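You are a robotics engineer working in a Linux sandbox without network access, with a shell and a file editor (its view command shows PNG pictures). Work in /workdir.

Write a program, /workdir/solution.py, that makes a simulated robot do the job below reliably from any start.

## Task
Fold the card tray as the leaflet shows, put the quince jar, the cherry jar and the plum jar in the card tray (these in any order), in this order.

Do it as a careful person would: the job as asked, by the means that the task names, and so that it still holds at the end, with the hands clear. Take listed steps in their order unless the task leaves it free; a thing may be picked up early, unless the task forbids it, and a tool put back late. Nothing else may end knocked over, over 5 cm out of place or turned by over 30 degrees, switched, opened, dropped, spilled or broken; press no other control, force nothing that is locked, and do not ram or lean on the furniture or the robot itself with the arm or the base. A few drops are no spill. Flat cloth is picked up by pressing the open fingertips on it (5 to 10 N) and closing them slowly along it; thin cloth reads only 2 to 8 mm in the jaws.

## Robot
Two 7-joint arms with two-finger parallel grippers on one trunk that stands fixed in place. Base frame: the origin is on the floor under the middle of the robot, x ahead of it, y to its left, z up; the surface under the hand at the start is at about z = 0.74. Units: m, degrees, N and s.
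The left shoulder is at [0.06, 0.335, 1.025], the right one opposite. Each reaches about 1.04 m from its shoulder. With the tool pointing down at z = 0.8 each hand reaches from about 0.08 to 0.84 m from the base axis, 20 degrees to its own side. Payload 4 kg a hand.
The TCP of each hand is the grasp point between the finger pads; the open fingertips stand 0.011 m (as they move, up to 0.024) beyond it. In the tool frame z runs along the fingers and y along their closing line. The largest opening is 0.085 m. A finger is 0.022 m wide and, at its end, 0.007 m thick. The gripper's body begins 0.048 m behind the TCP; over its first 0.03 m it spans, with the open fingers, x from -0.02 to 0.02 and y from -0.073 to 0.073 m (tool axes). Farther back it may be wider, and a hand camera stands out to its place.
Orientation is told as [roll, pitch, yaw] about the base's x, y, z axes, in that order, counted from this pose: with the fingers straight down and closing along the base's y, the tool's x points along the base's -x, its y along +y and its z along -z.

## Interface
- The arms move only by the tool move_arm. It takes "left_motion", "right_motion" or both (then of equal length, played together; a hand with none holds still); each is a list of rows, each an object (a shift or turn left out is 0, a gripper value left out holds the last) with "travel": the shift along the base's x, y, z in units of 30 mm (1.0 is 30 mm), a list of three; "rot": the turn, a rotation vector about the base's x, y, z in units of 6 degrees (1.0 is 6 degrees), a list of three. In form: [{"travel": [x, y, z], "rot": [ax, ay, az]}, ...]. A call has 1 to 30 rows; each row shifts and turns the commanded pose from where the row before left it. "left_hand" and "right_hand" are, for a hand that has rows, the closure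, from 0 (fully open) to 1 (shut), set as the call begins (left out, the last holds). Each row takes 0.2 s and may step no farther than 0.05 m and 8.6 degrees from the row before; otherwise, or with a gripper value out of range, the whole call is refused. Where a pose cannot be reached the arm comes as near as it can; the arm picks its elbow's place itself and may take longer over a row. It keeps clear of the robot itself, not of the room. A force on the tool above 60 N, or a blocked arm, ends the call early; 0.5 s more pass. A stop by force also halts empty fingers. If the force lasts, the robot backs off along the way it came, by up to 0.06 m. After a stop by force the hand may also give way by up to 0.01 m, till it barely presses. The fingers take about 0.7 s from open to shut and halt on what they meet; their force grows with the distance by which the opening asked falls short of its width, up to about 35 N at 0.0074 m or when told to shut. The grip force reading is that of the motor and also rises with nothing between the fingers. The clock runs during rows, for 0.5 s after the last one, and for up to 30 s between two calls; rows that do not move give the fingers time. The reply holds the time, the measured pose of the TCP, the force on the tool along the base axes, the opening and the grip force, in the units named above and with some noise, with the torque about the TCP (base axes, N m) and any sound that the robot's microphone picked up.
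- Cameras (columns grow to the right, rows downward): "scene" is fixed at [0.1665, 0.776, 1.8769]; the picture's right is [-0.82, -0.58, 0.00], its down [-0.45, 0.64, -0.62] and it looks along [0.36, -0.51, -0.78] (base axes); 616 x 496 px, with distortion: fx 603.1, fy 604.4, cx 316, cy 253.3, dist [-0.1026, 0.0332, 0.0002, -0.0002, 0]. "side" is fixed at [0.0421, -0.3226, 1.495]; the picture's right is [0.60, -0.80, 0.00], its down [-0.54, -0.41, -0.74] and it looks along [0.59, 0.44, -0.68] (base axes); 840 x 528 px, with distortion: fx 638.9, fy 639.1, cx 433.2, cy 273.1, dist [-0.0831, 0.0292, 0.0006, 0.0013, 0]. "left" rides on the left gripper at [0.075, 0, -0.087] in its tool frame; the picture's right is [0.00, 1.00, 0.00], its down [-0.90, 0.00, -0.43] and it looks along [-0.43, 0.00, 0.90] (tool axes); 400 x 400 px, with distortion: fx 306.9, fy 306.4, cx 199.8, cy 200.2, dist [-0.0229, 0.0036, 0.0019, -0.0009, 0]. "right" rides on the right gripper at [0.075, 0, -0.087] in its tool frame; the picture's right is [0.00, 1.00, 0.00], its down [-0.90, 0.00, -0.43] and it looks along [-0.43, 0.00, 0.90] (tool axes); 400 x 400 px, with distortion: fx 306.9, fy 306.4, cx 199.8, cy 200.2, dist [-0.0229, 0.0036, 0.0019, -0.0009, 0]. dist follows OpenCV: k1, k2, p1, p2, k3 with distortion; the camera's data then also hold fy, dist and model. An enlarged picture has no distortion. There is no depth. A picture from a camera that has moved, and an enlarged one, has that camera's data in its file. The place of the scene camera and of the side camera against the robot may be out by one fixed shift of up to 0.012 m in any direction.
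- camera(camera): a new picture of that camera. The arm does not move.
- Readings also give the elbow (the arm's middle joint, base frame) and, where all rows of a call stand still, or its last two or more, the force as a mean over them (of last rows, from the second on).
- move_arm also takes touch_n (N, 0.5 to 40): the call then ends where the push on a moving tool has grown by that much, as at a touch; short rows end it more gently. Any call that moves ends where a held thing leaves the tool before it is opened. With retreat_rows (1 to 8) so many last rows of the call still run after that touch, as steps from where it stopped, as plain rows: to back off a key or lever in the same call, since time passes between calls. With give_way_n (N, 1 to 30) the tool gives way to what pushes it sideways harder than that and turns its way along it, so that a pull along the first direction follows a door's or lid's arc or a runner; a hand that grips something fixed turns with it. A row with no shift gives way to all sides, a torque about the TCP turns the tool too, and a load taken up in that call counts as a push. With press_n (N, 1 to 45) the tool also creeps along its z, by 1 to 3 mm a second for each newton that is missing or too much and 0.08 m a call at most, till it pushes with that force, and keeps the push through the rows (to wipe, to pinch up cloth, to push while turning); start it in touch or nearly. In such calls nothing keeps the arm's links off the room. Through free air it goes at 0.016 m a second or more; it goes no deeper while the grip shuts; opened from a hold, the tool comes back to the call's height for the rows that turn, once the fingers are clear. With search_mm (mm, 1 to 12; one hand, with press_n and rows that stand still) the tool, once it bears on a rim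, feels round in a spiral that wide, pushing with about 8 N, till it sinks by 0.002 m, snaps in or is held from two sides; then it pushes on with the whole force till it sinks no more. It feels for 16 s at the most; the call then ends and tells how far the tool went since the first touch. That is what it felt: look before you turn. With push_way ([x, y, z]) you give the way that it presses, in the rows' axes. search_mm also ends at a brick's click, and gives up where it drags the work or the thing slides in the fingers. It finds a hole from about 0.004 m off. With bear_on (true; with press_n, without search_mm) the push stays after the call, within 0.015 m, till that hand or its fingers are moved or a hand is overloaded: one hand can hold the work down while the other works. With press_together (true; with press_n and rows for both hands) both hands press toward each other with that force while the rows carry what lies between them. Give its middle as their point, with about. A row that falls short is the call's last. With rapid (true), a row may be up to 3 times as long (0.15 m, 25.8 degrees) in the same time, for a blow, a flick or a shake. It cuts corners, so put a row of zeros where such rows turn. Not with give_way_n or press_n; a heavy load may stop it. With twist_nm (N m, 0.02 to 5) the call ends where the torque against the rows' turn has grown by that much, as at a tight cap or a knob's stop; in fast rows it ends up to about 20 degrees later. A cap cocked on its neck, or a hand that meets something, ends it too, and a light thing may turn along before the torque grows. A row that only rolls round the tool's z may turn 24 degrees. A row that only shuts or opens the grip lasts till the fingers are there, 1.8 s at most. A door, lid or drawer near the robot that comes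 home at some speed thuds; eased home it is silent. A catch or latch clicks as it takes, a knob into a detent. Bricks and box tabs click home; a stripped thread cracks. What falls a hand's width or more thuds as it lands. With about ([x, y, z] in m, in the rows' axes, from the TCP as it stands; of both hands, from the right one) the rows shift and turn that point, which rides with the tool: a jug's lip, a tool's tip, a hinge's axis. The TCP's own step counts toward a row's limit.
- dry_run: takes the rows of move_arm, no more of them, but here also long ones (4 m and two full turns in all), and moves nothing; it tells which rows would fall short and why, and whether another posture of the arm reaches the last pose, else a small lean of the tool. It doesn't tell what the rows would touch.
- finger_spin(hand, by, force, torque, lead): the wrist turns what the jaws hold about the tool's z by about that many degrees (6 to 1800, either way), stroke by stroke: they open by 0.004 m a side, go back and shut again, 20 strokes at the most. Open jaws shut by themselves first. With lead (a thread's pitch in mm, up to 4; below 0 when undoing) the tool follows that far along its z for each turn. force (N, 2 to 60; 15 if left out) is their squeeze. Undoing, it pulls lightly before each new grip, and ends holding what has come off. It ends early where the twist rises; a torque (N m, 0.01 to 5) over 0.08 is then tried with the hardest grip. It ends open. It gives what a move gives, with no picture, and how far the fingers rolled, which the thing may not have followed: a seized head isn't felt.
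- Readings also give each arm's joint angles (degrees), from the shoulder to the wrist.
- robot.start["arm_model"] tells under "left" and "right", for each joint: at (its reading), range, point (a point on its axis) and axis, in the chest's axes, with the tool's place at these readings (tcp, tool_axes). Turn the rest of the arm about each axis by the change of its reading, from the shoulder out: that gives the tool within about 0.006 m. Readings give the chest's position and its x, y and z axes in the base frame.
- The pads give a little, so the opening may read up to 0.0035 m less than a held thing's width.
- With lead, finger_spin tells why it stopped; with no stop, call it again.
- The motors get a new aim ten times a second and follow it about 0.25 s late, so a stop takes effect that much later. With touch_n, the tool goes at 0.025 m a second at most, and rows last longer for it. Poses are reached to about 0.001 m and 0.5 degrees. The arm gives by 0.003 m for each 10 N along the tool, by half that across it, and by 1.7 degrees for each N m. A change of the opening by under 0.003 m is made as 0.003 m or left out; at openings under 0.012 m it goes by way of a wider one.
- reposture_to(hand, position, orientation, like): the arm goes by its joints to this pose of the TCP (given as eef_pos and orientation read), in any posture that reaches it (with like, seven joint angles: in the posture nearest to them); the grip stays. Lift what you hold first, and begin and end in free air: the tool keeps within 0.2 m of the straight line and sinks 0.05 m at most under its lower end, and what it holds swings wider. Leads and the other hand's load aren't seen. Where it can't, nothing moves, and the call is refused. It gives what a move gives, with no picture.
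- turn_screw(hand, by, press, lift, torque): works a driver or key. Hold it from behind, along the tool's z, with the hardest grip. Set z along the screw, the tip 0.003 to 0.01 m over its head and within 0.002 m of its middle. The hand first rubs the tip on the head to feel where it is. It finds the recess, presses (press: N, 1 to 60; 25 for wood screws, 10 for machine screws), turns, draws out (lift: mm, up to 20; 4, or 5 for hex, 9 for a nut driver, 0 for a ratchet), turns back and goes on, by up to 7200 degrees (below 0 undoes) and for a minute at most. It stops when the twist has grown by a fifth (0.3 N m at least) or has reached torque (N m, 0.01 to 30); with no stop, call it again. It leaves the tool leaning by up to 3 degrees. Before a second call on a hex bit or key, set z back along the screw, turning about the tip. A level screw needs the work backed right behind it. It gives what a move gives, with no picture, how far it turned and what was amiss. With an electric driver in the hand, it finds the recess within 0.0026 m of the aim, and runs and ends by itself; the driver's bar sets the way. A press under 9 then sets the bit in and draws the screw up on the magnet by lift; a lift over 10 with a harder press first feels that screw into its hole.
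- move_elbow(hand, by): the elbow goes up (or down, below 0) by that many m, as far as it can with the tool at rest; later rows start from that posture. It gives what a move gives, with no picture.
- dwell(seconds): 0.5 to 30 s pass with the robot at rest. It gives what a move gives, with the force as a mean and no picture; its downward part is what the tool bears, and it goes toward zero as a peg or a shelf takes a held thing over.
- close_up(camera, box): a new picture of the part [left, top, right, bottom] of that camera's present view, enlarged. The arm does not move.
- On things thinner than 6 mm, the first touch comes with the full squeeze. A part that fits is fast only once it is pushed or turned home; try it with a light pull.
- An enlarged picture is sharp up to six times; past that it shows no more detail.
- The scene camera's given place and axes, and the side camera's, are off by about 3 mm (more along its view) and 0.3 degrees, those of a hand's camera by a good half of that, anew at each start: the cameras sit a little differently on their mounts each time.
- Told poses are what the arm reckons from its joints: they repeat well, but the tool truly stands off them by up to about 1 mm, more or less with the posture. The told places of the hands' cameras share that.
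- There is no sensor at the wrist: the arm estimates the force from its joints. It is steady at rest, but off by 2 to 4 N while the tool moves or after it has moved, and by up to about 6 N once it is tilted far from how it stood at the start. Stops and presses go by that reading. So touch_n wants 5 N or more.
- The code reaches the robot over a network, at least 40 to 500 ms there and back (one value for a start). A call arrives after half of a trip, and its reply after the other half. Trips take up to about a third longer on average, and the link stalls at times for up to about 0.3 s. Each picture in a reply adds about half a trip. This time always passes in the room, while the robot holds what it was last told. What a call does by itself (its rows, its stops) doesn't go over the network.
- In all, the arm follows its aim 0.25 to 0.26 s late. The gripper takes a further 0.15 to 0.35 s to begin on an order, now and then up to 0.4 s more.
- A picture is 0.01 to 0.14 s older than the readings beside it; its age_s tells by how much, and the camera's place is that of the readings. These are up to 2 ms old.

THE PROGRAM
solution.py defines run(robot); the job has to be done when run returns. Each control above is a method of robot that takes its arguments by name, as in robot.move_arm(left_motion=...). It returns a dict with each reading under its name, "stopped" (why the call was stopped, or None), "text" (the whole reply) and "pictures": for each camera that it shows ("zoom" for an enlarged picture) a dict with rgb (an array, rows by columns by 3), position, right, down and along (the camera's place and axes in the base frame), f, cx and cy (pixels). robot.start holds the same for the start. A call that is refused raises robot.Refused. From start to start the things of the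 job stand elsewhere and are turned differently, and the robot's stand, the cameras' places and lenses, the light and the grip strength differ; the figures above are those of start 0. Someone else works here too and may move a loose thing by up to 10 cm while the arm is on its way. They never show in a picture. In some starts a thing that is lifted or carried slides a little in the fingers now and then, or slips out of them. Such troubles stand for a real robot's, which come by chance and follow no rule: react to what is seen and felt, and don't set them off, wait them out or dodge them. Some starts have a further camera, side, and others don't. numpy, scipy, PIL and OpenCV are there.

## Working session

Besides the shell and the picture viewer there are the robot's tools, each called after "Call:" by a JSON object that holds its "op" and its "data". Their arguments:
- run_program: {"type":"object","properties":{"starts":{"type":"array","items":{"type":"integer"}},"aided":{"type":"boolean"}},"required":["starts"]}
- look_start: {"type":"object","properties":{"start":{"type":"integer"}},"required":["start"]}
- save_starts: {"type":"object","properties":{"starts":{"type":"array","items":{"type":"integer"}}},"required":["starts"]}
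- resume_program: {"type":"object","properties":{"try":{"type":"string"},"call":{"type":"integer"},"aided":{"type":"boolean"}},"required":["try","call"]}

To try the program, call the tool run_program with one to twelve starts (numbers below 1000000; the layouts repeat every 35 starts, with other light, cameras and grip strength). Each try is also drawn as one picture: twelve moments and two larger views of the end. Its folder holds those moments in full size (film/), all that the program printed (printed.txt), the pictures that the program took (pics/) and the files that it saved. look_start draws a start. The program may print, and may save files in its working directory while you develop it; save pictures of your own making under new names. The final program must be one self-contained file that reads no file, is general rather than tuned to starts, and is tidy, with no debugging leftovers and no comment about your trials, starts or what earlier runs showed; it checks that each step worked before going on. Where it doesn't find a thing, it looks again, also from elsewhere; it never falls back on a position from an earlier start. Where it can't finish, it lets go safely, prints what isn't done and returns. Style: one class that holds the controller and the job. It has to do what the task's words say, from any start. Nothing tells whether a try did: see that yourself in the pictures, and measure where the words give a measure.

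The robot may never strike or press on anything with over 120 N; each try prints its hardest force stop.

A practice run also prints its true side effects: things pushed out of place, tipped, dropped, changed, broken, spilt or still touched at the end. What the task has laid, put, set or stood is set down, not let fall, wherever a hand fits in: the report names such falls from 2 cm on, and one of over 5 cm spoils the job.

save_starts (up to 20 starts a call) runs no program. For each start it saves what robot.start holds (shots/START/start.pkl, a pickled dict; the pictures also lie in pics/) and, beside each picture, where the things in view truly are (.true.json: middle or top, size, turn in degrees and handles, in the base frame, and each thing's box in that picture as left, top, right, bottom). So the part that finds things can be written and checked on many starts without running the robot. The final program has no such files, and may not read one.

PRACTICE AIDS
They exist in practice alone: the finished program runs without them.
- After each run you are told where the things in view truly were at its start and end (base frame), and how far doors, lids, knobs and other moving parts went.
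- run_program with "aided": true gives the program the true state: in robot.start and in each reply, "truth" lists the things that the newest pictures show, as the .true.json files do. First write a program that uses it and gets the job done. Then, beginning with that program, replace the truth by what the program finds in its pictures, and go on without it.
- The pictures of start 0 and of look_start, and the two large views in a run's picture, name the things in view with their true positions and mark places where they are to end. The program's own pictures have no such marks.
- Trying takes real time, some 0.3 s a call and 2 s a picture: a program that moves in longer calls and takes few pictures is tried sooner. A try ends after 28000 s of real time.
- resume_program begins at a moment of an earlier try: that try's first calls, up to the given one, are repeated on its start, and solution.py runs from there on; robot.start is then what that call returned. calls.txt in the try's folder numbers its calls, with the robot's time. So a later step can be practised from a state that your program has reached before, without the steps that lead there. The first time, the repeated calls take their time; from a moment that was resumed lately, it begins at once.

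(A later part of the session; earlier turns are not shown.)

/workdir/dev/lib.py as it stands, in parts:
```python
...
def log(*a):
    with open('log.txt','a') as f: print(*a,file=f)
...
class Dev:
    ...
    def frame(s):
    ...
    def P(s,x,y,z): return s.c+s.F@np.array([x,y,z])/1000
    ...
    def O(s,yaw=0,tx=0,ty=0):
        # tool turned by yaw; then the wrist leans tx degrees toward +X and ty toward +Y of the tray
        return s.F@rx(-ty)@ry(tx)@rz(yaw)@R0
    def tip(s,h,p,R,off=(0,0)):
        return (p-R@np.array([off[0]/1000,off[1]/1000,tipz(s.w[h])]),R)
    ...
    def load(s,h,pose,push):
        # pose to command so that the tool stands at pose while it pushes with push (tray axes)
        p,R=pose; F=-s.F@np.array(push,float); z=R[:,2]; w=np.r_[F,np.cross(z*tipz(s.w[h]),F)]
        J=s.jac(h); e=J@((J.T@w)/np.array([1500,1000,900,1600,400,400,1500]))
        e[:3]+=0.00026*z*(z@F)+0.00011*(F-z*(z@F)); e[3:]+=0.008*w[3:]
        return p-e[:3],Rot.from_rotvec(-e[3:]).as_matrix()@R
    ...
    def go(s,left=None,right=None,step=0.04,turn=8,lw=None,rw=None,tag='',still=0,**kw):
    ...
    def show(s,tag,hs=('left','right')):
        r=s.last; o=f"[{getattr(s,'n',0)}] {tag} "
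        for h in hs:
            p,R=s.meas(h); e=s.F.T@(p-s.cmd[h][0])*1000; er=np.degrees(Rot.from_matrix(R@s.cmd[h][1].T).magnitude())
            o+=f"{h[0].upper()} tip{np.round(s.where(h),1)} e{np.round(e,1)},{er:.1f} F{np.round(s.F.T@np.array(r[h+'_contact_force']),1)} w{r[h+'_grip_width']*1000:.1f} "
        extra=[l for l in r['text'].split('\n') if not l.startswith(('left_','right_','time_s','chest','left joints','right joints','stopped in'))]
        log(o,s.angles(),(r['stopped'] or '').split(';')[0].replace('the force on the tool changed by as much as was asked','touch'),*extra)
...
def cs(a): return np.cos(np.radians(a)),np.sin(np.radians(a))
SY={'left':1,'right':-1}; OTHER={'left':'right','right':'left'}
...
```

View /workdir/view/sheet.png

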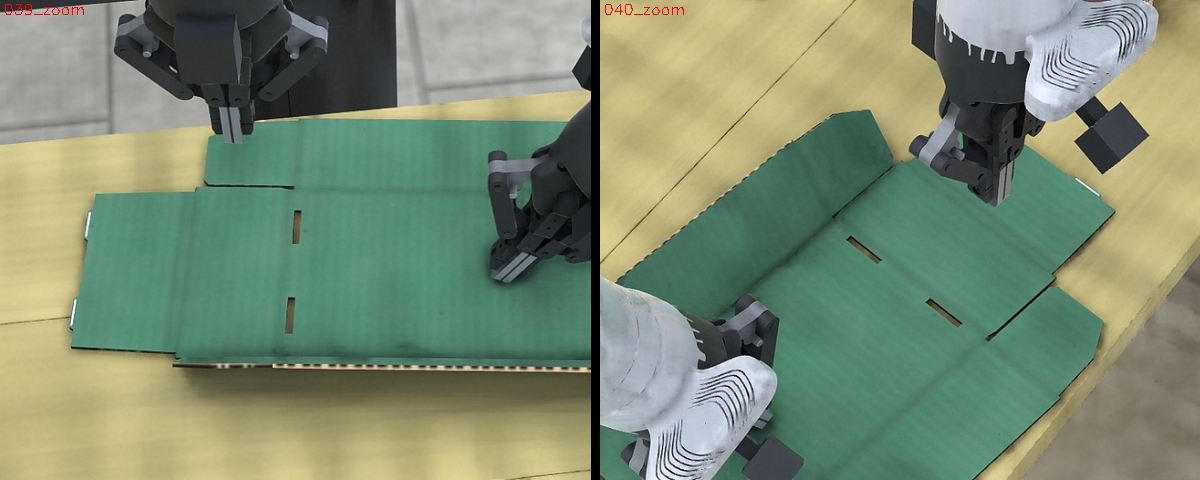

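```bash
cd /workdir; ls; ls dev; cat dev/lib.py
```

```text
dev
geo.py
last.sh
pics
runs
shots
solution.py
start0
view
e1.py
e10.py
e11.py
e2.py
e3.py
e4.py
e5.py
e6.py
e7.py
e8.py
e9.py
fitk.py
handview.py
kin.py
lib.py
mk.sh
ortho.py
sheet.py
import numpy as np, cv2, pickle
from scipy.spatial.transform import Rotation as Rot
np.set_printoptions(precision=4, suppress=True, linewidth=200)
R0=np.diag([-1.,1.,-1.])
def rx(a): return Rot.from_euler('x',a,degrees=True).as_matrix()
def ry(a): return Rot.from_euler('y',a,degrees=True).as_matrix()
def rz(a): return Rot.from_euler('z',a,degrees=True).as_matrix()
def ori(rpy): return Rot.from_euler('xyz',rpy,degrees=True).as_matrix()@R0
def rpy(R): return Rot.from_matrix(R@R0).as_euler('xyz',degrees=True)
TABLE=0.74
MODEL={'left': {'at': [4.65, 19.76, -31.54, 86.43, 10.46, 76.78, 142.94], 'range': [[-175.0, 175.0], [-126.0, 126.0], [-175.0, 175.0], [2.0, 145.0], [-175.0, 175.0], [-117.0, 117.0], [-175.0, 175.0]], 'point': [[0.06, 0.33, -0.1284], [0.0604, 0.3354, 0.0], [0.1319, 0.3359, 0.198], [0.1992, 0.325, 0.3971], [0.3574, 0.1975, 0.3505], [0.4396, 0.1351, 0.3262], [0.4394, 0.135, 0.1588]], 'axis': [[0.0, 0.0, -1.0], [0.0811, 0.9967, 0.0], [0.337, -0.0274, 0.9411], [0.5599, 0.8095, -0.1769], [0.7765, -0.5871, -0.229], [0.6031, 0.7977, -0.0001], [-0.0003, 0.0001, -1.0]], 'slides': [False, False, False, False, False, False, False], 'tcp': [0.4394, 0.135, 0.0167], 'tool_axes': [[-1.0, 0.0006, 0.0003], [0.0006, 1.0, 0.0001], [-0.0003, 0.0001, -1.0]]}, 'right': {'at': [-28.03, 30.6, -66.24, 82.12, 28.14, 85.09, 142.43], 'range': [[-175.0, 175.0], [-126.0, 126.0], [-175.0, 175.0], [2.0, 145.0], [-175.0, 175.0], [-117.0, 117.0], [-175.0, 175.0]], 'point': [[0.06, -0.33, -0.1284], [0.0575, -0.3347, 0.0], [0.149, -0.3907, 0.1811], [0.2403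, -0.4364, 0.3651], [0.402, -0.3055, 0.3503], [0.4856, -0.2411, 0.3413], [0.4861, -0.2416, 0.1739]], 'axis': [[0.0, 0.0, 1.0], [0.4699, 0.8827, 0.0], [-0.4494, 0.2392, -0.8607], [-0.506, 0.7259, 0.4659], [-0.7909, -0.606, 0.0851], [-0.6085, 0.7935, -0.0045], [-0.0031, 0.0033, 1.0]], 'slides': [False, False, False, False, False, False, False], 'tcp': [0.4865, -0.242, 0.0318], 'tool_axes': [[-1.0, 0.0016, -0.0032], [0.0016, 1.0, -0.0033], [0.0031, -0.0033, -1.0]]}}
def log(*a):
    with open('log.txt','a') as f: print(*a,file=f)
def tipz(w):
    # how far the fingertips stand beyond the TCP at opening w
    return np.interp(w,[0,0.02,0.04,0.06,0.075,0.085],[0.024,0.0237,0.022,0.0185,0.0145,0.011])+0.0007
class Dev:
    def __init__(s,robot):
        s.r=robot; s.last=robot.start; s.T={}; s.cmd={}; s.w={}
        s.sync(); s.note(robot.start)
        for h in('left','right'): s.w[h]=s.last[h+'_grip_width']
    def meas(s,h): return np.array(s.last[h+'_eef_pos']),ori(s.last[h+'_orientation'])
    def sync(s,hs=('left','right')):
        for h in hs: s.cmd[h]=s.meas(h)
    def note(s,r):
        t=r.get('truth')
        if t:
            if isinstance(t,dict): t=t['things']
            s.fresh=set()
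            for x in t: s.T[x['name']]=x; s.fresh.add(x['name'])
    def angles(s):
        out=[]
        for n in ['front wall','back wall','left front ear','left back ear','right front ear','right back ear','left outer wall','left wall top','left inner wall','right outer wall','right wall top','right inner wall']:
            x=s.T.get('card tray '+n)
            ab=''.join(w[0] for w in n.split()).upper()
            if x and abs(x['now'])>0.6: out.append(f"{ab}={x['now']:.0f}"+('' if 'card tray '+n in s.fresh else '?'))
        t=s.T.get('card tray')
        if t: out.append(f"|{np.round(s.loc(np.array(t['centre']))).astype(int)} a{(t['yaw']%180)-90-s.a:.0f} t{t['tilt']}")
        return ' '.join(out)
    def frame(s):
        # tray frame: X across (away from the robot), Y along (to the left), origin on the table
        T=s.T; c=np.array(T['card tray']['centre']); a=T['card tray']['yaw']
        pts=[];loc=[]
        for n,l in [('left outer wall',(0,-123.3)),('right outer wall',(0,123.3)),('front wall',(66.5,0)),('back wall',(-66.5,0))]:
            pass
        a=(a%180)-90
        for A,B,k in [('left inner wall','right inner wall','pivot')]:
            if 'card tray '+A in s.fresh and 'card tray '+B in s.fresh:
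                d=np.array(T['card tray '+A][k])-np.array(T['card tray '+B][k])
                if np.linalg.norm(d)>0.38: a=(np.degrees(np.arctan2(d[1],d[0]))%180)-90
        s.c=np.array([c[0],c[1],TABLE]); s.a=a; s.F=rz(a)
    def P(s,x,y,z): return s.c+s.F@np.array([x,y,z])/1000
    def loc(s,p): return s.F.T@(p-s.c)*1000
    def O(s,yaw=0,tx=0,ty=0):
        # tool turned by yaw; then the wrist leans tx degrees toward +X and ty toward +Y of the tray
        return s.F@rx(-ty)@ry(tx)@rz(yaw)@R0
    def tip(s,h,p,R,off=(0,0)):
        return (p-R@np.array([off[0]/1000,off[1]/1000,tipz(s.w[h])]),R)
    def jac(s,h):
        m=MODEL[h]; R=np.eye(3); t=np.zeros(3); pts=[];axs=[]
        for p,a,dq in zip(np.array(m['point']),np.array(m['axis']),np.radians(np.array(s.last[h+'_joint angles'])-m['at'])):
            pts.append(R@p+t); axs.append(R@a)
            Q=Rot.from_rotvec(a/np.linalg.norm(a)*dq).as_matrix(); t=t+R@(p-Q@p); R=R@Q
        tcp=R@np.array(m['tcp'])+t; pts=np.array(pts);axs=np.array(axs)
        return np.vstack([np.cross(axs,tcp-pts).T,axs.T])
    def load(s,h,pose,push):
        # pose to command so that the tool stands at pose while it pushes with push (tray axes)
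        p,R=pose; F=-s.F@np.array(push,float); z=R[:,2]; w=np.r_[F,np.cross(z*tipz(s.w[h]),F)]
        J=s.jac(h); e=J@((J.T@w)/np.array([1500,1000,900,1600,400,400,1500]))
        e[:3]+=0.00026*z*(z@F)+0.00011*(F-z*(z@F)); e[3:]+=0.008*w[3:]
        return p-e[:3],Rot.from_rotvec(-e[3:]).as_matrix()@R
    def where(s,h,off=(0,0)):
        p,R=s.meas(h); return s.loc(p+R@np.array([off[0]/1000,off[1]/1000,tipz(s.last[h+'_grip_width'])]))
    def dense(s,h,wps,step,turn):
        p,R=s.cmd[h]; out=[]
        for q,Q in wps:
            rv=Rot.from_matrix(Q@R.T).as_rotvec()
            n=max(1,int(np.ceil(max(np.linalg.norm(q-p)/step,np.degrees(np.linalg.norm(rv))/turn)-1e-6)))
            for i in range(1,n+1): out.append((p+(q-p)*i/n,Rot.from_rotvec(rv*i/n).as_matrix()@R))
            p,R=q,Q
        return out
    def go(s,left=None,right=None,step=0.04,turn=8,lw=None,rw=None,tag='',still=0,**kw):
        paths={}
        for h,w,g in(('left',left,lw),('right',right,rw)):
            if w is None and g is not None: w=[s.cmd[h]]
            if w is not None:
                if isinstance(w,tuple): w=[w]
                paths[h]=s.dense(h,w,step,turn)
            if g is not None: s.w[h]=g
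        n=max(map(len,paths.values()))+still
        for h in paths: paths[h]+= [paths[h][-1]]*(n-len(paths[h]))
        for i in range(0,n,30):
            a=dict(kw)
            for h,g in(('left',lw),('right',rw)):
                if h not in paths: continue
                rows=[];p,R=s.cmd[h]
                for q,Q in paths[h][i:i+30]:
                    rows.append({'travel':((q-p)/0.03).tolist(),'rot':(np.degrees(Rot.from_matrix(Q@R.T).as_rotvec())/6).tolist()}); p,R=q,Q
                a[h+'_motion']=rows; s.cmd[h]=(p,R)
                if g is not None: a[h+'_hand']=float(np.clip(1-g/0.085,0,1))
            r=s.r.move_arm(**a); s.last=r; s.note(r); s.n=getattr(s,'n',0)+1
            s.show(tag,paths)
            with open('raw.pkl','ab') as f: pickle.dump((tag,list(paths),dict(s.cmd),{k:v for k,v in r.items() if k not in('pictures','text')}),f)
            short=[h for h in paths if h+' hand out of reach' in r['text']]
            if r['stopped'] or 'press_n' in kw or 'give_way_n' in kw:
                s.sync(paths)
            s.sync(short)
            if r['stopped'] or short: break
        return r
    def show(s,tag,hs=('left','right')):
        r=s.last; o=f"[{getattr(s,'n',0)}] {tag} "
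        for h in hs:
            p,R=s.meas(h); e=s.F.T@(p-s.cmd[h][0])*1000; er=np.degrees(Rot.from_matrix(R@s.cmd[h][1].T).magnitude())
            o+=f"{h[0].upper()} tip{np.round(s.where(h),1)} e{np.round(e,1)},{er:.1f} F{np.round(s.F.T@np.array(r[h+'_contact_force']),1)} w{r[h+'_grip_width']*1000:.1f} "
        extra=[l for l in r['text'].split('\n') if not l.startswith(('left_','right_','time_s','chest','left joints','right joints','stopped in'))]
        log(o,s.angles(),(r['stopped'] or '').split(';')[0].replace('the force on the tool changed by as much as was asked','touch'),*extra)
    def zoom(s,cam,p,size):
        if not hasattr(s,'cams'): s.cams=dict(s.r.start['pictures'])
        if cam not in s.cams or cam in('left','right'):
            s.cams[cam]=s.r.camera(camera=cam)['pictures'][cam]; s.n=getattr(s,'n',0)+1
        c=s.cams[cam]
        d=p-np.array(c['position']); z=d@c['along']; u=c['cx']+c['f']*(d@c['right'])/z; v=c['cy']+c['f']*(d@c['down'])/z
        h=size*c['f']/z/2; H,W=c['rgb'].shape[:2]; k=W/H
        s.n=getattr(s,'n',0)+1
        r=s.r.close_up(camera=cam,box=[int(max(0,u-h*k)),int(max(0,v-h)),int(min(W,u+h*k)),int(min(H,v+h))]); s.note(r); return r

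def cs(a): return np.cos(np.radians(a)),np.sin(np.radians(a))
SY={'left':1,'right':-1}; OTHER={'left':'right','right':'left'}

def park(d,h):
    d.go(**{h:d.tip(h,d.P(-30,SY[h]*300,220),d.O())},tag='park')
def hold(d,h,x,y,push=(0,0,-42),tilt=30,yaw=0,approach=True):
    R=d.O(yaw,0,SY[h]*tilt); d.w[h]=0
    if approach: d.go(**{h:[d.tip(h,d.P(x,y,100),R),d.tip(h,d.P(x,y,12),R)],h[0]+'w':0},tag='hold over')
    d.go(**{h:d.load(h,d.tip(h,d.P(x,y,2.6),R),push)},step=0.005,still=1,tag='hold')
def wall(d,sx,h,Y,top=133,N=20):
    R=d.O(0,0,0); d.w[h]=0
    T=lambda x,z: d.tip(h,d.P(sx*x,Y,z),R)
    d.go(**{h:[T(146,100),T(146,10)],h[0]+'w':0},tag='wall over')
    d.go(**{h:d.load(h,T(144,0),(0,0,-3))},step=0.004,tag='table')
    def arc(a,n=N,dn=0):
        c,s=cs(a); t=6.1*min(1,a/15)
        return d.load(h,T(77.5+63*c,63.5*s),(sx*(-n*c-t*s),0,-n*s+t*c-dn))
    d.go(**{h:arc(0,N,3)},step=0.004,still=1,tag='preload')
    d.go(**{h:[arc(a) for a in range(0,31,3)]},step=0.005,still=1,tag='arc')
    d.go(**{h:[arc(a) for a in range(35,66,5)]},step=0.008,still=1,tag='arc')
    d.go(**{h:[T(115,54),T(130,45),T(140,22)]},step=0.008,tag='off')
    def push(a):
        c,s=cs(a)
        if a<90: return T(77.5+63.5*c+1.5*s,63.5*s-13)
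        return d.load(h,T(77.5+50*c+1.5*s,1.5+50*s),(-sx*7*s,0,7*c))
    d.go(**{h:[push(a) for a in np.linspace(35,top,15)]},step=0.008,still=1,tag='push')
    d.go(**{h:[push(a) for a in np.linspace(top,90,7)]+[T(90,55),T(95,100)]},step=0.01,tag='back')
def ear(d,sx,h,top=130,r=44,z=30):
    sy=SY[h]; R=d.O(0,0,0); d.w[h]=0
    def at(a,z=z,gap=0):
        c,s=cs(a)
        x=66.5-r*s+1.5*c+11*np.clip(c*4,-1,1)+gap*c; y=120+r*c+1.5*s+12.5*np.clip(s*4,-1,1)+gap*s
        return d.tip(h,d.P(sx*x,sy*y,z),R)
    d.go(**{h:[at(0,100,16),at(0,z,16)]},tag='ear over')
    d.go(**{h:[at(a) for a in np.linspace(0,top,16)]},step=0.01,still=1,tag='ear push')
    d.go(**{h:[at(a) for a in np.linspace(top,80,6)]+[at(75,z,5),at(75,100,5)]},step=0.012,tag='ear back')
```

```bash
cd /workdir; cat dev/e9.py; cat dev/mk.sh; cat last.sh; cat dev/sheet.py; cat dev/ortho.py; cat geo.py
```

```text
def run(robot):
    d=Dev(robot); d.frame(); log(d.c,d.a)
    hold(d,'left',0,15,(-8,0,-42))
    wall(d,-1,'right',-10)
    d.go(right=d.tip('right',d.P(0,-90,130),d.O()))
    hold(d,'left',0,15,(8,0,-42),approach=False)
    wall(d,1,'right',-10)
    d.frame()
    d.go(right=d.tip('right',d.P(95,-160,110),d.O()))
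    ear(d,1,'right'); ear(d,-1,'right')
    d.zoom('scene',d.P(0,-120,40),0.3); d.zoom('side',d.P(0,-120,40),0.3)
    d.show('both')
#!/bin/bash
cd /workdir/dev; cat lib.py $1 > ../solution.py
#!/bin/bash
ls -d /workdir/runs/*/ | sort | tail -1
import sys,glob,cv2,numpy as np,os
D=sorted(glob.glob('/workdir/runs/*/'))[-1] if len(sys.argv)<2 or sys.argv[1]=='-' else glob.glob(f'/workdir/runs/{sys.argv[1]}*/')[0]
pat=sys.argv[2] if len(sys.argv)>2 else '*zoom'
cols=int(sys.argv[3]) if len(sys.argv)>3 else 4
h=int(sys.argv[4]) if len(sys.argv)>4 else 360
fs=sorted(glob.glob(D+f'pics/{pat}.png'))
if len(sys.argv)>5: fs=eval('fs['+sys.argv[5]+']')
ims=[]
for f in fs:
    im=cv2.imread(f); w=int(h*1.25); k=h/im.shape[0]; im=cv2.resize(im,None,fx=k,fy=k,interpolation=cv2.INTER_AREA)
    t=np.zeros((h,w,3),'u1'); x=max(0,(im.shape[1]-w)//2); im=im[:h,x:x+w]; t[:im.shape[0],:im.shape[1]]=im
    cv2.putText(t,os.path.basename(f)[:-4],(3,14),0,0.5,(0,0,255),1); ims.append(t)
cols=min(cols,len(ims))
while len(ims)%cols: ims.append(ims[0]*0)
cv2.imwrite('/workdir/view/sheet.png',np.vstack([np.hstack(ims[i:i+cols]) for i in range(0,len(ims),cols)]))
import pickle,numpy as np,cv2
out,c0,a=pickle.load(open('/workdir/runs/011_start20//pics.pkl','rb'))
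t=np.radians(a); F=np.array([[np.cos(t),-np.sin(t),0],[np.sin(t),np.cos(t),0],[0,0,1]])
y,x=np.meshgrid(np.arange(-275,-85,0.2),np.arange(-140,140,0.2))
P=c0+np.stack([x,y,0*x+3],-1)@F.T/1000
im=np.zeros(x.shape+(3,),'u1')
for c in out[:5]:
    Q=P-c['position']; z=Q@c['along']; u=(c['cx']+c['f']*(Q@c['right'])/z).astype('f4'); v=(c['cy']+c['f']*(Q@c['down'])/z).astype('f4')
    m=(u>0)&(u<399)&(v>0)&(v<399)
    im[m]=cv2.remap(c['rgb'],u,v,cv2.INTER_CUBIC)[m]
im=np.ascontiguousarray(im.transpose(1,0,2))
for a in range(-140,140,10):
    cv2.line(im,((a+140)*5,0),((a+140)*5,12),(255,0,0),1); cv2.putText(im,str(a),((a+140)*5+1,24),0,0.4,(255,0,0))
for a in range(-270,-85,10):
    cv2.line(im,(0,(a+275)*5),(12,(a+275)*5),(255,0,0),1); cv2.putText(im,str(a),(14,(a+275)*5+4),0,0.4,(255,0,0))
cv2.imwrite('/workdir/view/ortho.png',im[...,::-1])
import json,pickle,glob,collections
import numpy as np
acc=collections.defaultdict(list)
for s in range(35):
    T={}
    for f in glob.glob(f'shots/{s}/pics/*.true.json'):
        for r in json.load(open(f))['things']: T[r['name']]=r
    t=T['card tray']; c=np.array(t['centre']); a=np.radians(t['yaw'])
    if 'card tray left inner wall' in T and 'card tray right inner wall' in T:
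        d=np.array(T['card tray right inner wall']['centre'])-np.array(T['card tray left inner wall']['centre'])
        a=np.arctan2(d[1],d[0])
    R=np.array([[np.cos(a),np.sin(a),0],[-np.sin(a),np.cos(a),0],[0,0,1]])
    c[2]=0.74
    for n,r in T.items():
        if n.startswith('card tray'):
            for k in ('centre','pivot','top'):
                if k in r: acc[n,k].append(R@(np.array(r[k])-c))
            if 'handles' in r: acc[n,'handle'].append(R@(np.array(r['handles'][0])-c))
    if s==34: print(T['leaflet'])
for k in sorted(acc): print(k,len(acc[k]),np.round(np.mean(acc[k],0)*1000,1),np.round(np.std(acc[k],0)*1000,1))
```

```bash
cd /workdir; cat dev/e10.py; echo ------; cat dev/e11.py; ls runs; python3 -c "
import json
d=json.load(open('shots/20/pics/000_scene.true.json'))
for t in d['things']: print(t)
"
```

```text
def run(robot):
    d=Dev(robot); d.frame(); log(d.c,d.a)
    d.w['right']=0
    R=d.O(); T=lambda x,y,z: d.tip('right',d.P(x,y,z),R)
    d.go(right=[T(170,-120,60),T(170,-120,5)],rw=0,tag='over')
    d.go(right=T(170,-120,-10),step=0.004,still=2,tag='table press')
    for x,y in [(175,-120),(165,-120),(170,-116),(170,-124),(170,-120),(200,-120),(160,-120),(170,-150),(170,-110)]:
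        d.go(right=T(x,y,-10),step=0.004,still=2,tag=f'table {x} {y}')
    d.go(right=[T(170,-110,30),T(0,0,30),T(0,0,6)],tag='over')
    d.go(right=T(0,0,-8),step=0.004,still=2,tag='card press')
    for x,y in [(30,0),(40,0),(10,0),(-10,0),(0,-25),(0,20),(0,0)]:
        d.go(right=T(x,y,-8),step=0.004,still=2,tag=f'drag {x} {y}')
    d.go(right=[T(0,0,30),T(0,-60,30)],tag='over'); d.frame()
    hold(d,'left',0,40,18)
    d.go(right=T(0,-60,6),tag='over')
    d.go(right=T(0,-60,-4),step=0.004,still=2,tag='card press')
    for x,y in [(20,-60),(-20,-60),(0,-80),(0,-50)]:
        d.go(right=T(x,y,-4),step=0.004,still=2,tag=f'rub {x} {y}')
    RL=d.O(0,0,30)
    for x,y in [(-5,40),(-10,40),(-5,44),(-5,36)]:
        d.go(left=d.tip('left',d.P(x,y,-18),RL),step=0.004,still=2,tag=f'hold {x} {y}')
------
def run(robot):
    d=Dev(robot); d.frame(); log(d.c,d.a)
    d.w['right']=0
    R=d.O(); T=lambda x,y,z: d.tip('right',d.P(x,y,z),R)
    park(d,'left')
    d.go(right=[T(0,0,30),T(0,0,6)],rw=0,tag='over')
    d.go(right=T(0,0,-12),step=0.004,still=2,tag='card press')
    for x,y in [(30,0),(40,0),(10,0),(-10,0),(0,-25),(0,20),(0,0)]:
        d.go(right=T(x,y,-12),step=0.004,still=2,tag=f'drag {x} {y}')
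    d.go(right=[T(0,0,30),T(0,-60,30)],tag='over'); d.frame()
    hold(d,'left',0,40,18)
    d.go(right=T(0,-60,6),tag='over')
    d.go(right=T(0,-60,-4),step=0.004,still=2,tag='card press')
    for x,y in [(20,-60),(-20,-60),(0,-80),(0,-50)]:
        d.go(right=T(x,y,-4),step=0.004,still=2,tag=f'rub {x} {y}')
003_start0
004_start20
005_start20
006_start20
007_start20
008_start20
009_start20
010_start20
011_start20
012_start20
013_start20
014_start20
015_start20
{'name': 'card tray', 'centre': [0.498, 0.08, 0.741], 'size': [0.246, 0.133, 0.003], 'yaw': -98.0, 'tilt': 0, 'foot_top_z': [0.74, 0.743], 'box': [275, 246, 382, 294]}
{'name': 'quince jar', 'centre': [0.54, 0.473, 0.776], 'size': [0.054, 0.054, 0.072], 'yaw': -148.0, 'tilt': 0, 'foot_top_z': [0.74, 0.812], 'box': [480, 241, 509, 275]}
{'name': 'card tray inside', 'top': [0.502, 0.08, 0.743], 'size': [0.202, 0.106], 'yaw': -98.0}
{'name': 'cherry jar', 'centre': [0.515, -0.421, 0.776], 'size': [0.054, 0.054, 0.072], 'yaw': -160.0, 'tilt': 0, 'foot_top_z': [0.74, 0.812], 'box': [95, 271, 129, 307]}
{'name': 'plum jar', 'centre': [0.5, -0.311, 0.776], 'size': [0.054, 0.054, 0.072], 'yaw': -101.0, 'tilt': 0, 'foot_top_z': [0.74, 0.812], 'box': [145, 261, 175, 296]}
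{'name': 'card tray front wall', 'centre': [0.401, 0.095, 0.741], 'moves': 'turns', 'axis': [0.14, 0.99, 0.0], 'pivot': [0.432, 0.09, 0.741], 'now': 0.0, 'shut_open': [90.0, 0.0], 'box': [281, 227, 377, 248]}
{'name': 'card tray left front ear', 'centre': [0.424, 0.243, 0.741], 'handles': [[0.431, 0.266, 0.741]], 'moves': 'turns', 'axis': [0.99, -0.14, 0.0], 'pivot': [0.417, 0.213, 0.741], 'now': 0.0, 'shut_open': [90.0, 0.0], 'box': [375, 228, 402, 248]}
{'name': 'card tray left outer wall', 'centre': [0.52, 0.234, 0.741], 'moves': 'turns', 'axis': [0.99, -0.14, 0.0], 'pivot': [0.516, 0.202, 0.741], 'now': 0.0, 'shut_open': [90.0, 0.0], 'box': [378, 247, 410, 295]}
{'name': 'card tray right inner wall', 'centre': [0.465, -0.141, 0.741], 'handles': [[0.462, -0.164, 0.741]], 'moves': 'turns', 'axis': [-0.99, 0.14, 0.0], 'pivot': [0.47, -0.111, 0.741], 'now': 0.0, 'shut_open': [90.0, 0.0], 'box': [220, 246, 251, 291]}
{'name': 'card tray left wall top', 'centre': [0.525, 0.268, 0.741], 'moves': 'turns', 'axis': [0.99, -0.14, 0.0], 'pivot': [0.525, 0.265, 0.741], 'now': 0.0, 'shut_open': [90.0, 0.0], 'box': [403, 249, 411, 293]}
{'name': 'card tray right wall top', 'centre': [0.47, -0.108, 0.741], 'moves': 'turns', 'axis': [-0.99, 0.14, 0.0], 'pivot': [0.471, -0.104, 0.741], 'now': 0.0, 'shut_open': [90.0, 0.0], 'box': [245, 246, 254, 291]}
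{'name': 'card tray back wall', 'centre': [0.595, 0.066, 0.741], 'moves': 'turns', 'axis': [-0.14, -0.99, 0.0], 'pivot': [0.564, 0.071, 0.741], 'now': 0.0, 'shut_open': [90.0, 0.0], 'box': [274, 291, 382, 318]}
{'name': 'card tray left inner wall', 'centre': [0.53, 0.302, 0.741], 'handles': [[0.534, 0.325, 0.741]], 'moves': 'turns', 'axis': [0.99, -0.14, 0.0], 'pivot': [0.526, 0.271, 0.741], 'now': 0.0, 'shut_open': [90.0, 0.0], 'box': [406, 249, 438, 293]}
{'name': 'card tray left back ear', 'centre': [0.615, 0.215, 0.741], 'handles': [[0.615, 0.24, 0.741]], 'moves': 'turns', 'axis': [0.99, -0.14, 0.0], 'pivot': [0.613, 0.185, 0.741], 'now': 0.0, 'shut_open': [90.0, 0.0], 'box': [381, 295, 409, 317]}
{'name': 'card tray right outer wall', 'centre': [0.475, -0.073, 0.741], 'moves': 'turns', 'axis': [-0.99, 0.14, 0.0], 'pivot': [0.48, -0.042, 0.741], 'now': 0.0, 'shut_open': [90.0, 0.0], 'box': [248, 245, 279, 292]}
{'name': 'card tray right front ear', 'centre': [0.38, -0.054, 0.741], 'handles': [[0.381, -0.079, 0.741]], 'moves': 'turns', 'axis': [-0.99, 0.14, 0.0], 'pivot': [0.383, -0.024, 0.741], 'now': 0.0, 'shut_open': [90.0, 0.0], 'box': [256, 228, 282, 245]}
```

View /workdir/start0/pics/000_scene.png

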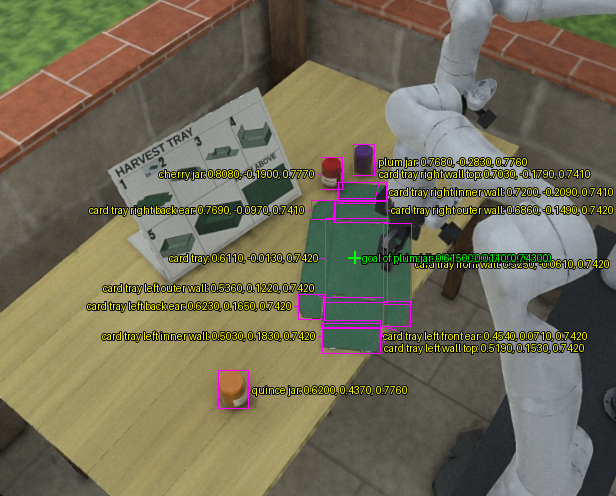

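```bash
cd /workdir; cut -c1-220 runs/015_start20/log.txt | head -40; python3 -c "
import json,glob
import numpy as np
for s in range(35):
    T={}
    for f in glob.glob(f'shots/{s}/pics/*.true.json'):
        for r in json.load(open(f))['things']: T[r['name']]=r
    t=T['card tray']; c=np.array(t['centre']); a=t['yaw']%180-90
    A=np.radians(a); R=np.array([[np.cos(A),np.sin(A)],[-np.sin(A),np.cos(A)]])
    o=f'{s} c{c[:2]} a{a:.0f}'
    for n in ['leaflet','quince jar','cherry jar','plum jar']:
        if n in T: o+=f' {n[0]}{np.round(np.array(T[n][\"centre\"][:2])*1000).astype(int)}'+(f'y{T[n][\"yaw\"]:.0f}' if n=='leaflet' else '')
    print(o)
"
```

```text
[0.498 0.08  0.74 ] -8.339976065723533
[1] hold over L tip[-0.2 14.8 12. ] e[-0.1 -0.2  0. ],0.2 F[-0.2  1.4  3.2] w0.0  |[0 0 1] a0 t0 
[2] hold L tip[-3.1 16.6  2.5] e[ 8.5 -2.  21.9],1.9 F[ 1.9  1.7 44.2] w0.0  |[0 0 1] a0 t0 
[3] wall over R tip[-145.2  -10.3    9. ] e[ 0.8 -0.4 -1. ],0.2 F[ 0.9 -0.6  0.1] w0.0  |[0 0 1] a0 t0 
[4] table R tip[-143.3  -10.    -0.2] e[0.8 0.5 1.4],0.3 F[ 0.3 -2.1  3.6] w0.0  |[0 0 1] a0 t0 
[5] preload R tip[-140.5  -10.     0.1] e[-13.7   2.7   0.6],1.8 F[-18.7  -0.3   3.4] w0.0  |[0 0 1] a0 t0 
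[6] arc R tip[-116.9  -12.6   29.4] e[ 0.5  0.4 -0.9],0.2 F[ 0.3  1.6 -0.9] w0.0  |[3 0 1] a1 t0 
[7] arc R tip[-94.7 -14.2  49.1] e[ 0.2  0.4 -0.7],0.2 F[ 0.2  0.7 -0.6] w0.0  |[3 0 1] a1 t0 
[8] off R tip[-139.7   -9.3   20.9] e[ 0.3  0.7 -1.1],0.1 F[1.7 0.3 0.9] w0.0  |[3 0 1] a1 t0 
[9] push R tip[-40.6 -11.9  34.1] e[ 0.5 -0.4 -1.6],0.2 F[-0.4 -0.2 -0.2] w0.0  |[3 0 1] a1 t0 
[10] back R tip[-94.3 -10.2  98.9] e[ 0.6 -0.2 -1.1],0.2 F[ 1.4  0.1 -0.3] w0.0  |[3 0 1] a1 t0 
[11]  R tip[  0.7 -90.2 128.7] e[ 0.7 -0.3 -1.3],0.2 F[-0.2  0.1  0.3] w0.0  |[3 0 1] a1 t0 
[12] hold L tip[-1.7 17.4  2.6] e[ 0.1 -1.9 19.2],0.9 F[-9.1  3.6 41.9] w0.0  |[3 0 1] a1 t0 
[13] wall over R tip[145.8 -10.4   8.1] e[-0.3 -0.3 -1.9],0.2 F[ 0.1 -0.3 -1.1] w0.0  |[3 0 1] a1 t0 
[14] table R tip[144.5  -9.8   0.1] e[1.  0.6 2.4],0.2 F[-0.3 -1.2  4.5] w0.0  |[3 0 1] a1 t0 
[15] preload R tip[143.   -9.8   0.1] e[17.2 -3.4  6.1],2.3 F[21.5  1.4  3.1] w0.0  |[3 0 1] a1 t0 
[16] arc R tip[133.7 -10.9  30.3] e[17.  -4.3  5.9],2.3 F[22.1  0.5  5.6] w0.0  BW=29 |[1 1 1] a0 t0 
[17] arc R tip[105.  -11.2  57.7] e[13.  -1.9 14.2],1.9 F[13.2 -0.7 15. ] w0.0  BW=66 |[1 1 1] a0 t0 
[18] off R tip[140.4 -10.5  20.8] e[ 0.5 -0.4 -1.2],0.2 F[ 1.1 -1.1  0.3] w0.0  BW=31 |[1 1 1] a0 t0 
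[19] push R tip[ 45.1 -10.7  36.2] e[ 5.  -1.1  2.7],0.5 F[ 5.1 -1.1  4.5] w0.0  BW=135 LBE=-2 RBE=-2 |[1 1 1] a0 t0 
[20] back R tip[ 95.  -10.   98.5] e[ 0.1 -0.  -1.5],0.4 F[ 0.9  0.2 -0.4] w0.0  BW=70 LBE=-1 RBE=-1 |[1 1 1] a0 t0 
[21]  R tip[  95.8 -158.4  107.8] e[ 0.9  1.6 -2.2],0.2 F[ 1.1 -1.1 -0.3] w0.0  BW=70 LBE=-1 RBE=-1 |[0 0 1] a0 t0 
[22] ear over R tip[  92.6 -161.9   26. ] e[-2.2  2.1 -4. ],0.5 F[-1.5  0.4  0.5] w0.0  BW=34 LBE=-1 RBE=-3 |[ 0 -1  1] a0 t0 
[23] ear push R tip[  21.  -105.2   28.3] e[ 0.2  0.2 -1.7],0.2 F[ 0.9 -0.1  0.6] w0.0  BW=54 LBE=-1 RBE=-2 |[ 0 -1  1] a0 t0 
[24] ear back R tip[  36.9 -149.9   98.8] e[ 0.2  0.2 -1.2],0.1 F[ 0.2 -0.5 -0.8] w0.0  BW=54 LBE=-1 RBE=-2 |[ 0 -1  1] a0 t0 
[25] ear over R tip[ -95.3 -163.2   28.8] e[-0.2  0.8 -1.2],0.2 F[ 0.6  1.  -0.1] w0.0  BW=54 LBE=-1 RBE=-2 |[ 0 -1  1] a0 t0 
[26] ear push R tip[ -20.6 -105.    29. ] e[ 0.3  0.4 -1. ],0.2 F[ 0.5 -0.2  0.1] w0.0  BW=54 LBE=-1 RBE=-2 |[ 0 -1  1] a0 t0 
[27] ear back R tip[ -36.3 -150.1   98.9] e[ 0.4  0.1 -1.1],0.1 F[ 0.4 -0.4 -0.7] w0.0  BW=54 LBE=-1 RBE=-2 |[ 1 -1  1] a0 t0 
[29] both L tip[-2.5 16.1  2.6] e[ 0.1 -2.  19.2],1.1 F[-7.8  4.5 42. ] w0.0 R tip[ -36.3 -150.1   98.9] e[ 0.4  0.1 -1.1],0.1 F[ 0.4 -0.4 -0.7] w0.0  BW=54 LBE=-1 RBE=-2 |[ 1 -1  1] a0 t0 
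0 c[ 0.611 -0.013] a29 q[620 437] c[ 808 -190] p[ 768 -283]
1 c[ 0.614 -0.018] a-25 q[593 339] c[ 619 -319] p[ 749 -300]
2 c[0.681 0.056] a5 q[560 270] c[ 683 -369] p[ 585 -349]
3 c[ 0.646 -0.155] a12 q[518 135] c[ 581 -517] p[ 737 -451]
4 c[ 0.65  -0.044] a-8 q[625 313] c[ 544 -328] p[ 769 -277]
5 c[0.536 0.052] a-31 q[668 397] c[ 650 -385] p[ 477 -305]
6 c[ 0.53  -0.079] a-5 q[368 153] c[ 365 -442] p[ 649 -503]
7 c[ 0.433 -0.097] a-1 q[501 393] c[ 608 -292] p[ 564 -560]
8 c[0.487 0.026] a28 q[588 311] c[ 413 -214] p[ 647 -387]
9 c[0.622 0.092] a-18 q[669 456] c[ 490 -270] p[ 621 -299]
10 c[ 0.519 -0.106] a0 q[461 215] c[ 374 -470] p[ 590 -494]
11 c[0.547 0.136] a-6 q[464 390] c[ 504 -244] p[ 418 -217]
12 c[ 0.58  -0.169] a-15 q[474 207] c[ 749 -393] p[ 606 -431]
13 c[ 0.592 -0.007] a10 q[536 417] c[ 605 -337] p[ 489 -294]
14 c[0.657 0.016] a6 q[601 426] c[ 496 -256] p[ 583 -450]
15 c[ 0.538 -0.032] a-25 q[563 270] c[ 371 -285] p[ 727 -324]
16 c[0.624 0.091] a-18 q[463 132] c[ 721 -268] p[ 524 -277]
17 c[0.629 0.146] a-38 q[559 477] c[ 580 -426] p[ 688 -263]
18 c[ 0.648 -0.031] a-5 q[578 332] c[ 559 -427] p[ 774 -288]
19 c[ 0.586 -0.079] a-12 q[617 379] c[ 496 -471] p[ 723 -289]
20 c[0.498 0.08 ] a-8 q[540 473] c[ 515 -421] p[ 500 -311]
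21 c[ 0.527 -0.089] a-4 q[575 307] c[ 637 -321] p[ 597 -507]
22 c[0.522 0.069] a-3 q[422 354] c[ 668 -264] p[ 407 -317]
23 c[0.656 0.012] a21 q[546 403] c[ 628 -395] p[ 549 -291]
24 c[0.559 0.048] a-2 q[567 389] c[ 555 -275] p[ 689 -302]
25 c[0.557 0.031] a-24 q[543 408] c[ 425 -315] p[ 707 -336]
26 c[0.596 0.107] a-31 q[542 541] c[ 847 -142] p[ 589 -257]
27 c[0.526 0.061] a3 q[686 431] c[ 686 -250] p[ 566 -241]
28 c[0.559 0.042] a29 q[584 355] c[ 469 -196] p[ 608 -315]
29 c[ 0.548 -0.05 ] a-15 q[458 337] c[ 457 -360] p[ 550 -450]
30 c[0.471 0.098] a-29 q[584 428] c[ 404 -224] p[ 603 -192]
31 c[0.604 0.078] a-14 q[441 361] c[ 473 -253] p[ 562 -347]
32 c[ 0.598 -0.019] a10 q[537 407] c[ 550 -390] p[ 447 -497]
33 c[ 0.496 -0.053] a-14 q[463 364] c[ 573 -447] p[ 594 -331]
34 c[ 0.531 -0.076] a29 l[863 178]y-76 q[645 267] c[ 470 -332] p[ 638 -367]
```

```bash
cd /workdir; cat > dev/e12.py <<'EOF'
class Holder:
    def __init__(s,d,h,x,y,tilt=30,yaw=0,tx=0,over=True):
        s.d=d; s.h=h; R=d.O(yaw,tx,SY[h]*tilt); d.w[h]=0; s.x=x; s.y=y; s.R=R
        d.go(**{h:[d.tip(h,d.P(x,y,100),R)]*over+[d.tip(h,d.P(x,y,14),R)],h[0]+'w':0},tag='hold over')
        s.pose=d.tip(h,d.P(x,y,2.6+7*np.sin(np.radians(tilt))),R)
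    def at(s,fx,fy,fz): return s.d.load(s.h,s.pose,(fx,fy,-fz))
    def press(s,fz,fx=0,fy=0): s.d.go(**{s.h:[s.pose,s.at(fx,fy,fz)]},step=0.005,still=1,tag='hold')
    def off(s,z=100): s.d.go(**{s.h:[s.pose]},step=0.008,tag='unload'); s.d.go(**{s.h:[s.d.tip(s.h,s.d.P(s.x,s.y,z),s.R)]},tag='hold off')
def wall(d,H,sx,h,Y,top=133,N=25,wait=0,back=0.006):
    R=d.O(0,0,0); d.w[h]=0
    T=lambda x,z: d.tip(h,d.P(sx*x,Y,z),R)
    d.go(**{h:[T(146,100),T(146,10)],h[0]+'w':0},tag='wall over')
    d.go(**{h:d.load(h,T(144,0),(0,0,-3))},step=0.004,tag='table')
    def arc(a,n=N,dn=0):
        c,s=cs(a); t=6.1*min(1,a/15)
        return d.load(h,T(77.5+63*c,63.5*s),(sx*(-n*c-t*s),0,-n*s+t*c-dn))
    d.go(**{h:arc(0,N,3),H.h:H.at(sx*12,0,42)},step=0.004,still=1,tag='preload')
    d.go(**{h:[arc(a) for a in range(0,31,3)]},step=0.005,still=1,tag='arc')
    d.go(**{h:[arc(a,N*(1-(a-30)/60)) for a in range(35,66,5)],H.h:H.at(0,0,35)},step=0.008,still=1,tag='arc')
    d.go(**{h:[T(115,54),T(130,45),T(140,22)]},step=0.008,tag='off')
    def push(a):
        c,s=cs(a)
        if a<90: return T(77.5+63.5*c+1.5*s,63.5*s-13)
        return d.load(h,T(77.5+50*c+1.5*s,1.5+50*s),(-sx*7*s,0,7*c))
    d.go(**{h:[push(a) for a in np.linspace(35,top,15)]},step=0.008,still=1+wait,tag='push')
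    for a0,a1 in [(top,120),(120,105),(105,90)]:
        d.go(**{h:[push(a) for a in np.linspace(a0,a1,3)[1:]]},step=back,tag='back')
    d.go(**{h:[T(90,55)]},step=back,tag='back')
    d.go(**{h:[T(95,100)]},tag='up')
def run(robot):
    d=Dev(robot); d.frame(); log(d.c,d.a)
    H=Holder(d,'left',0,15); H.press(42)
    wall(d,H,-1,'right',-10)
    d.go(right=d.tip('right',d.P(0,-90,130),d.O()))
    wall(d,H,1,'right',-10,wait=15)
    d.frame()
    d.go(right=d.tip('right',d.P(95,-160,110),d.O()))
    d.show('both')
EOF
dev/mk.sh e12.py
```

```text
(no output)
```

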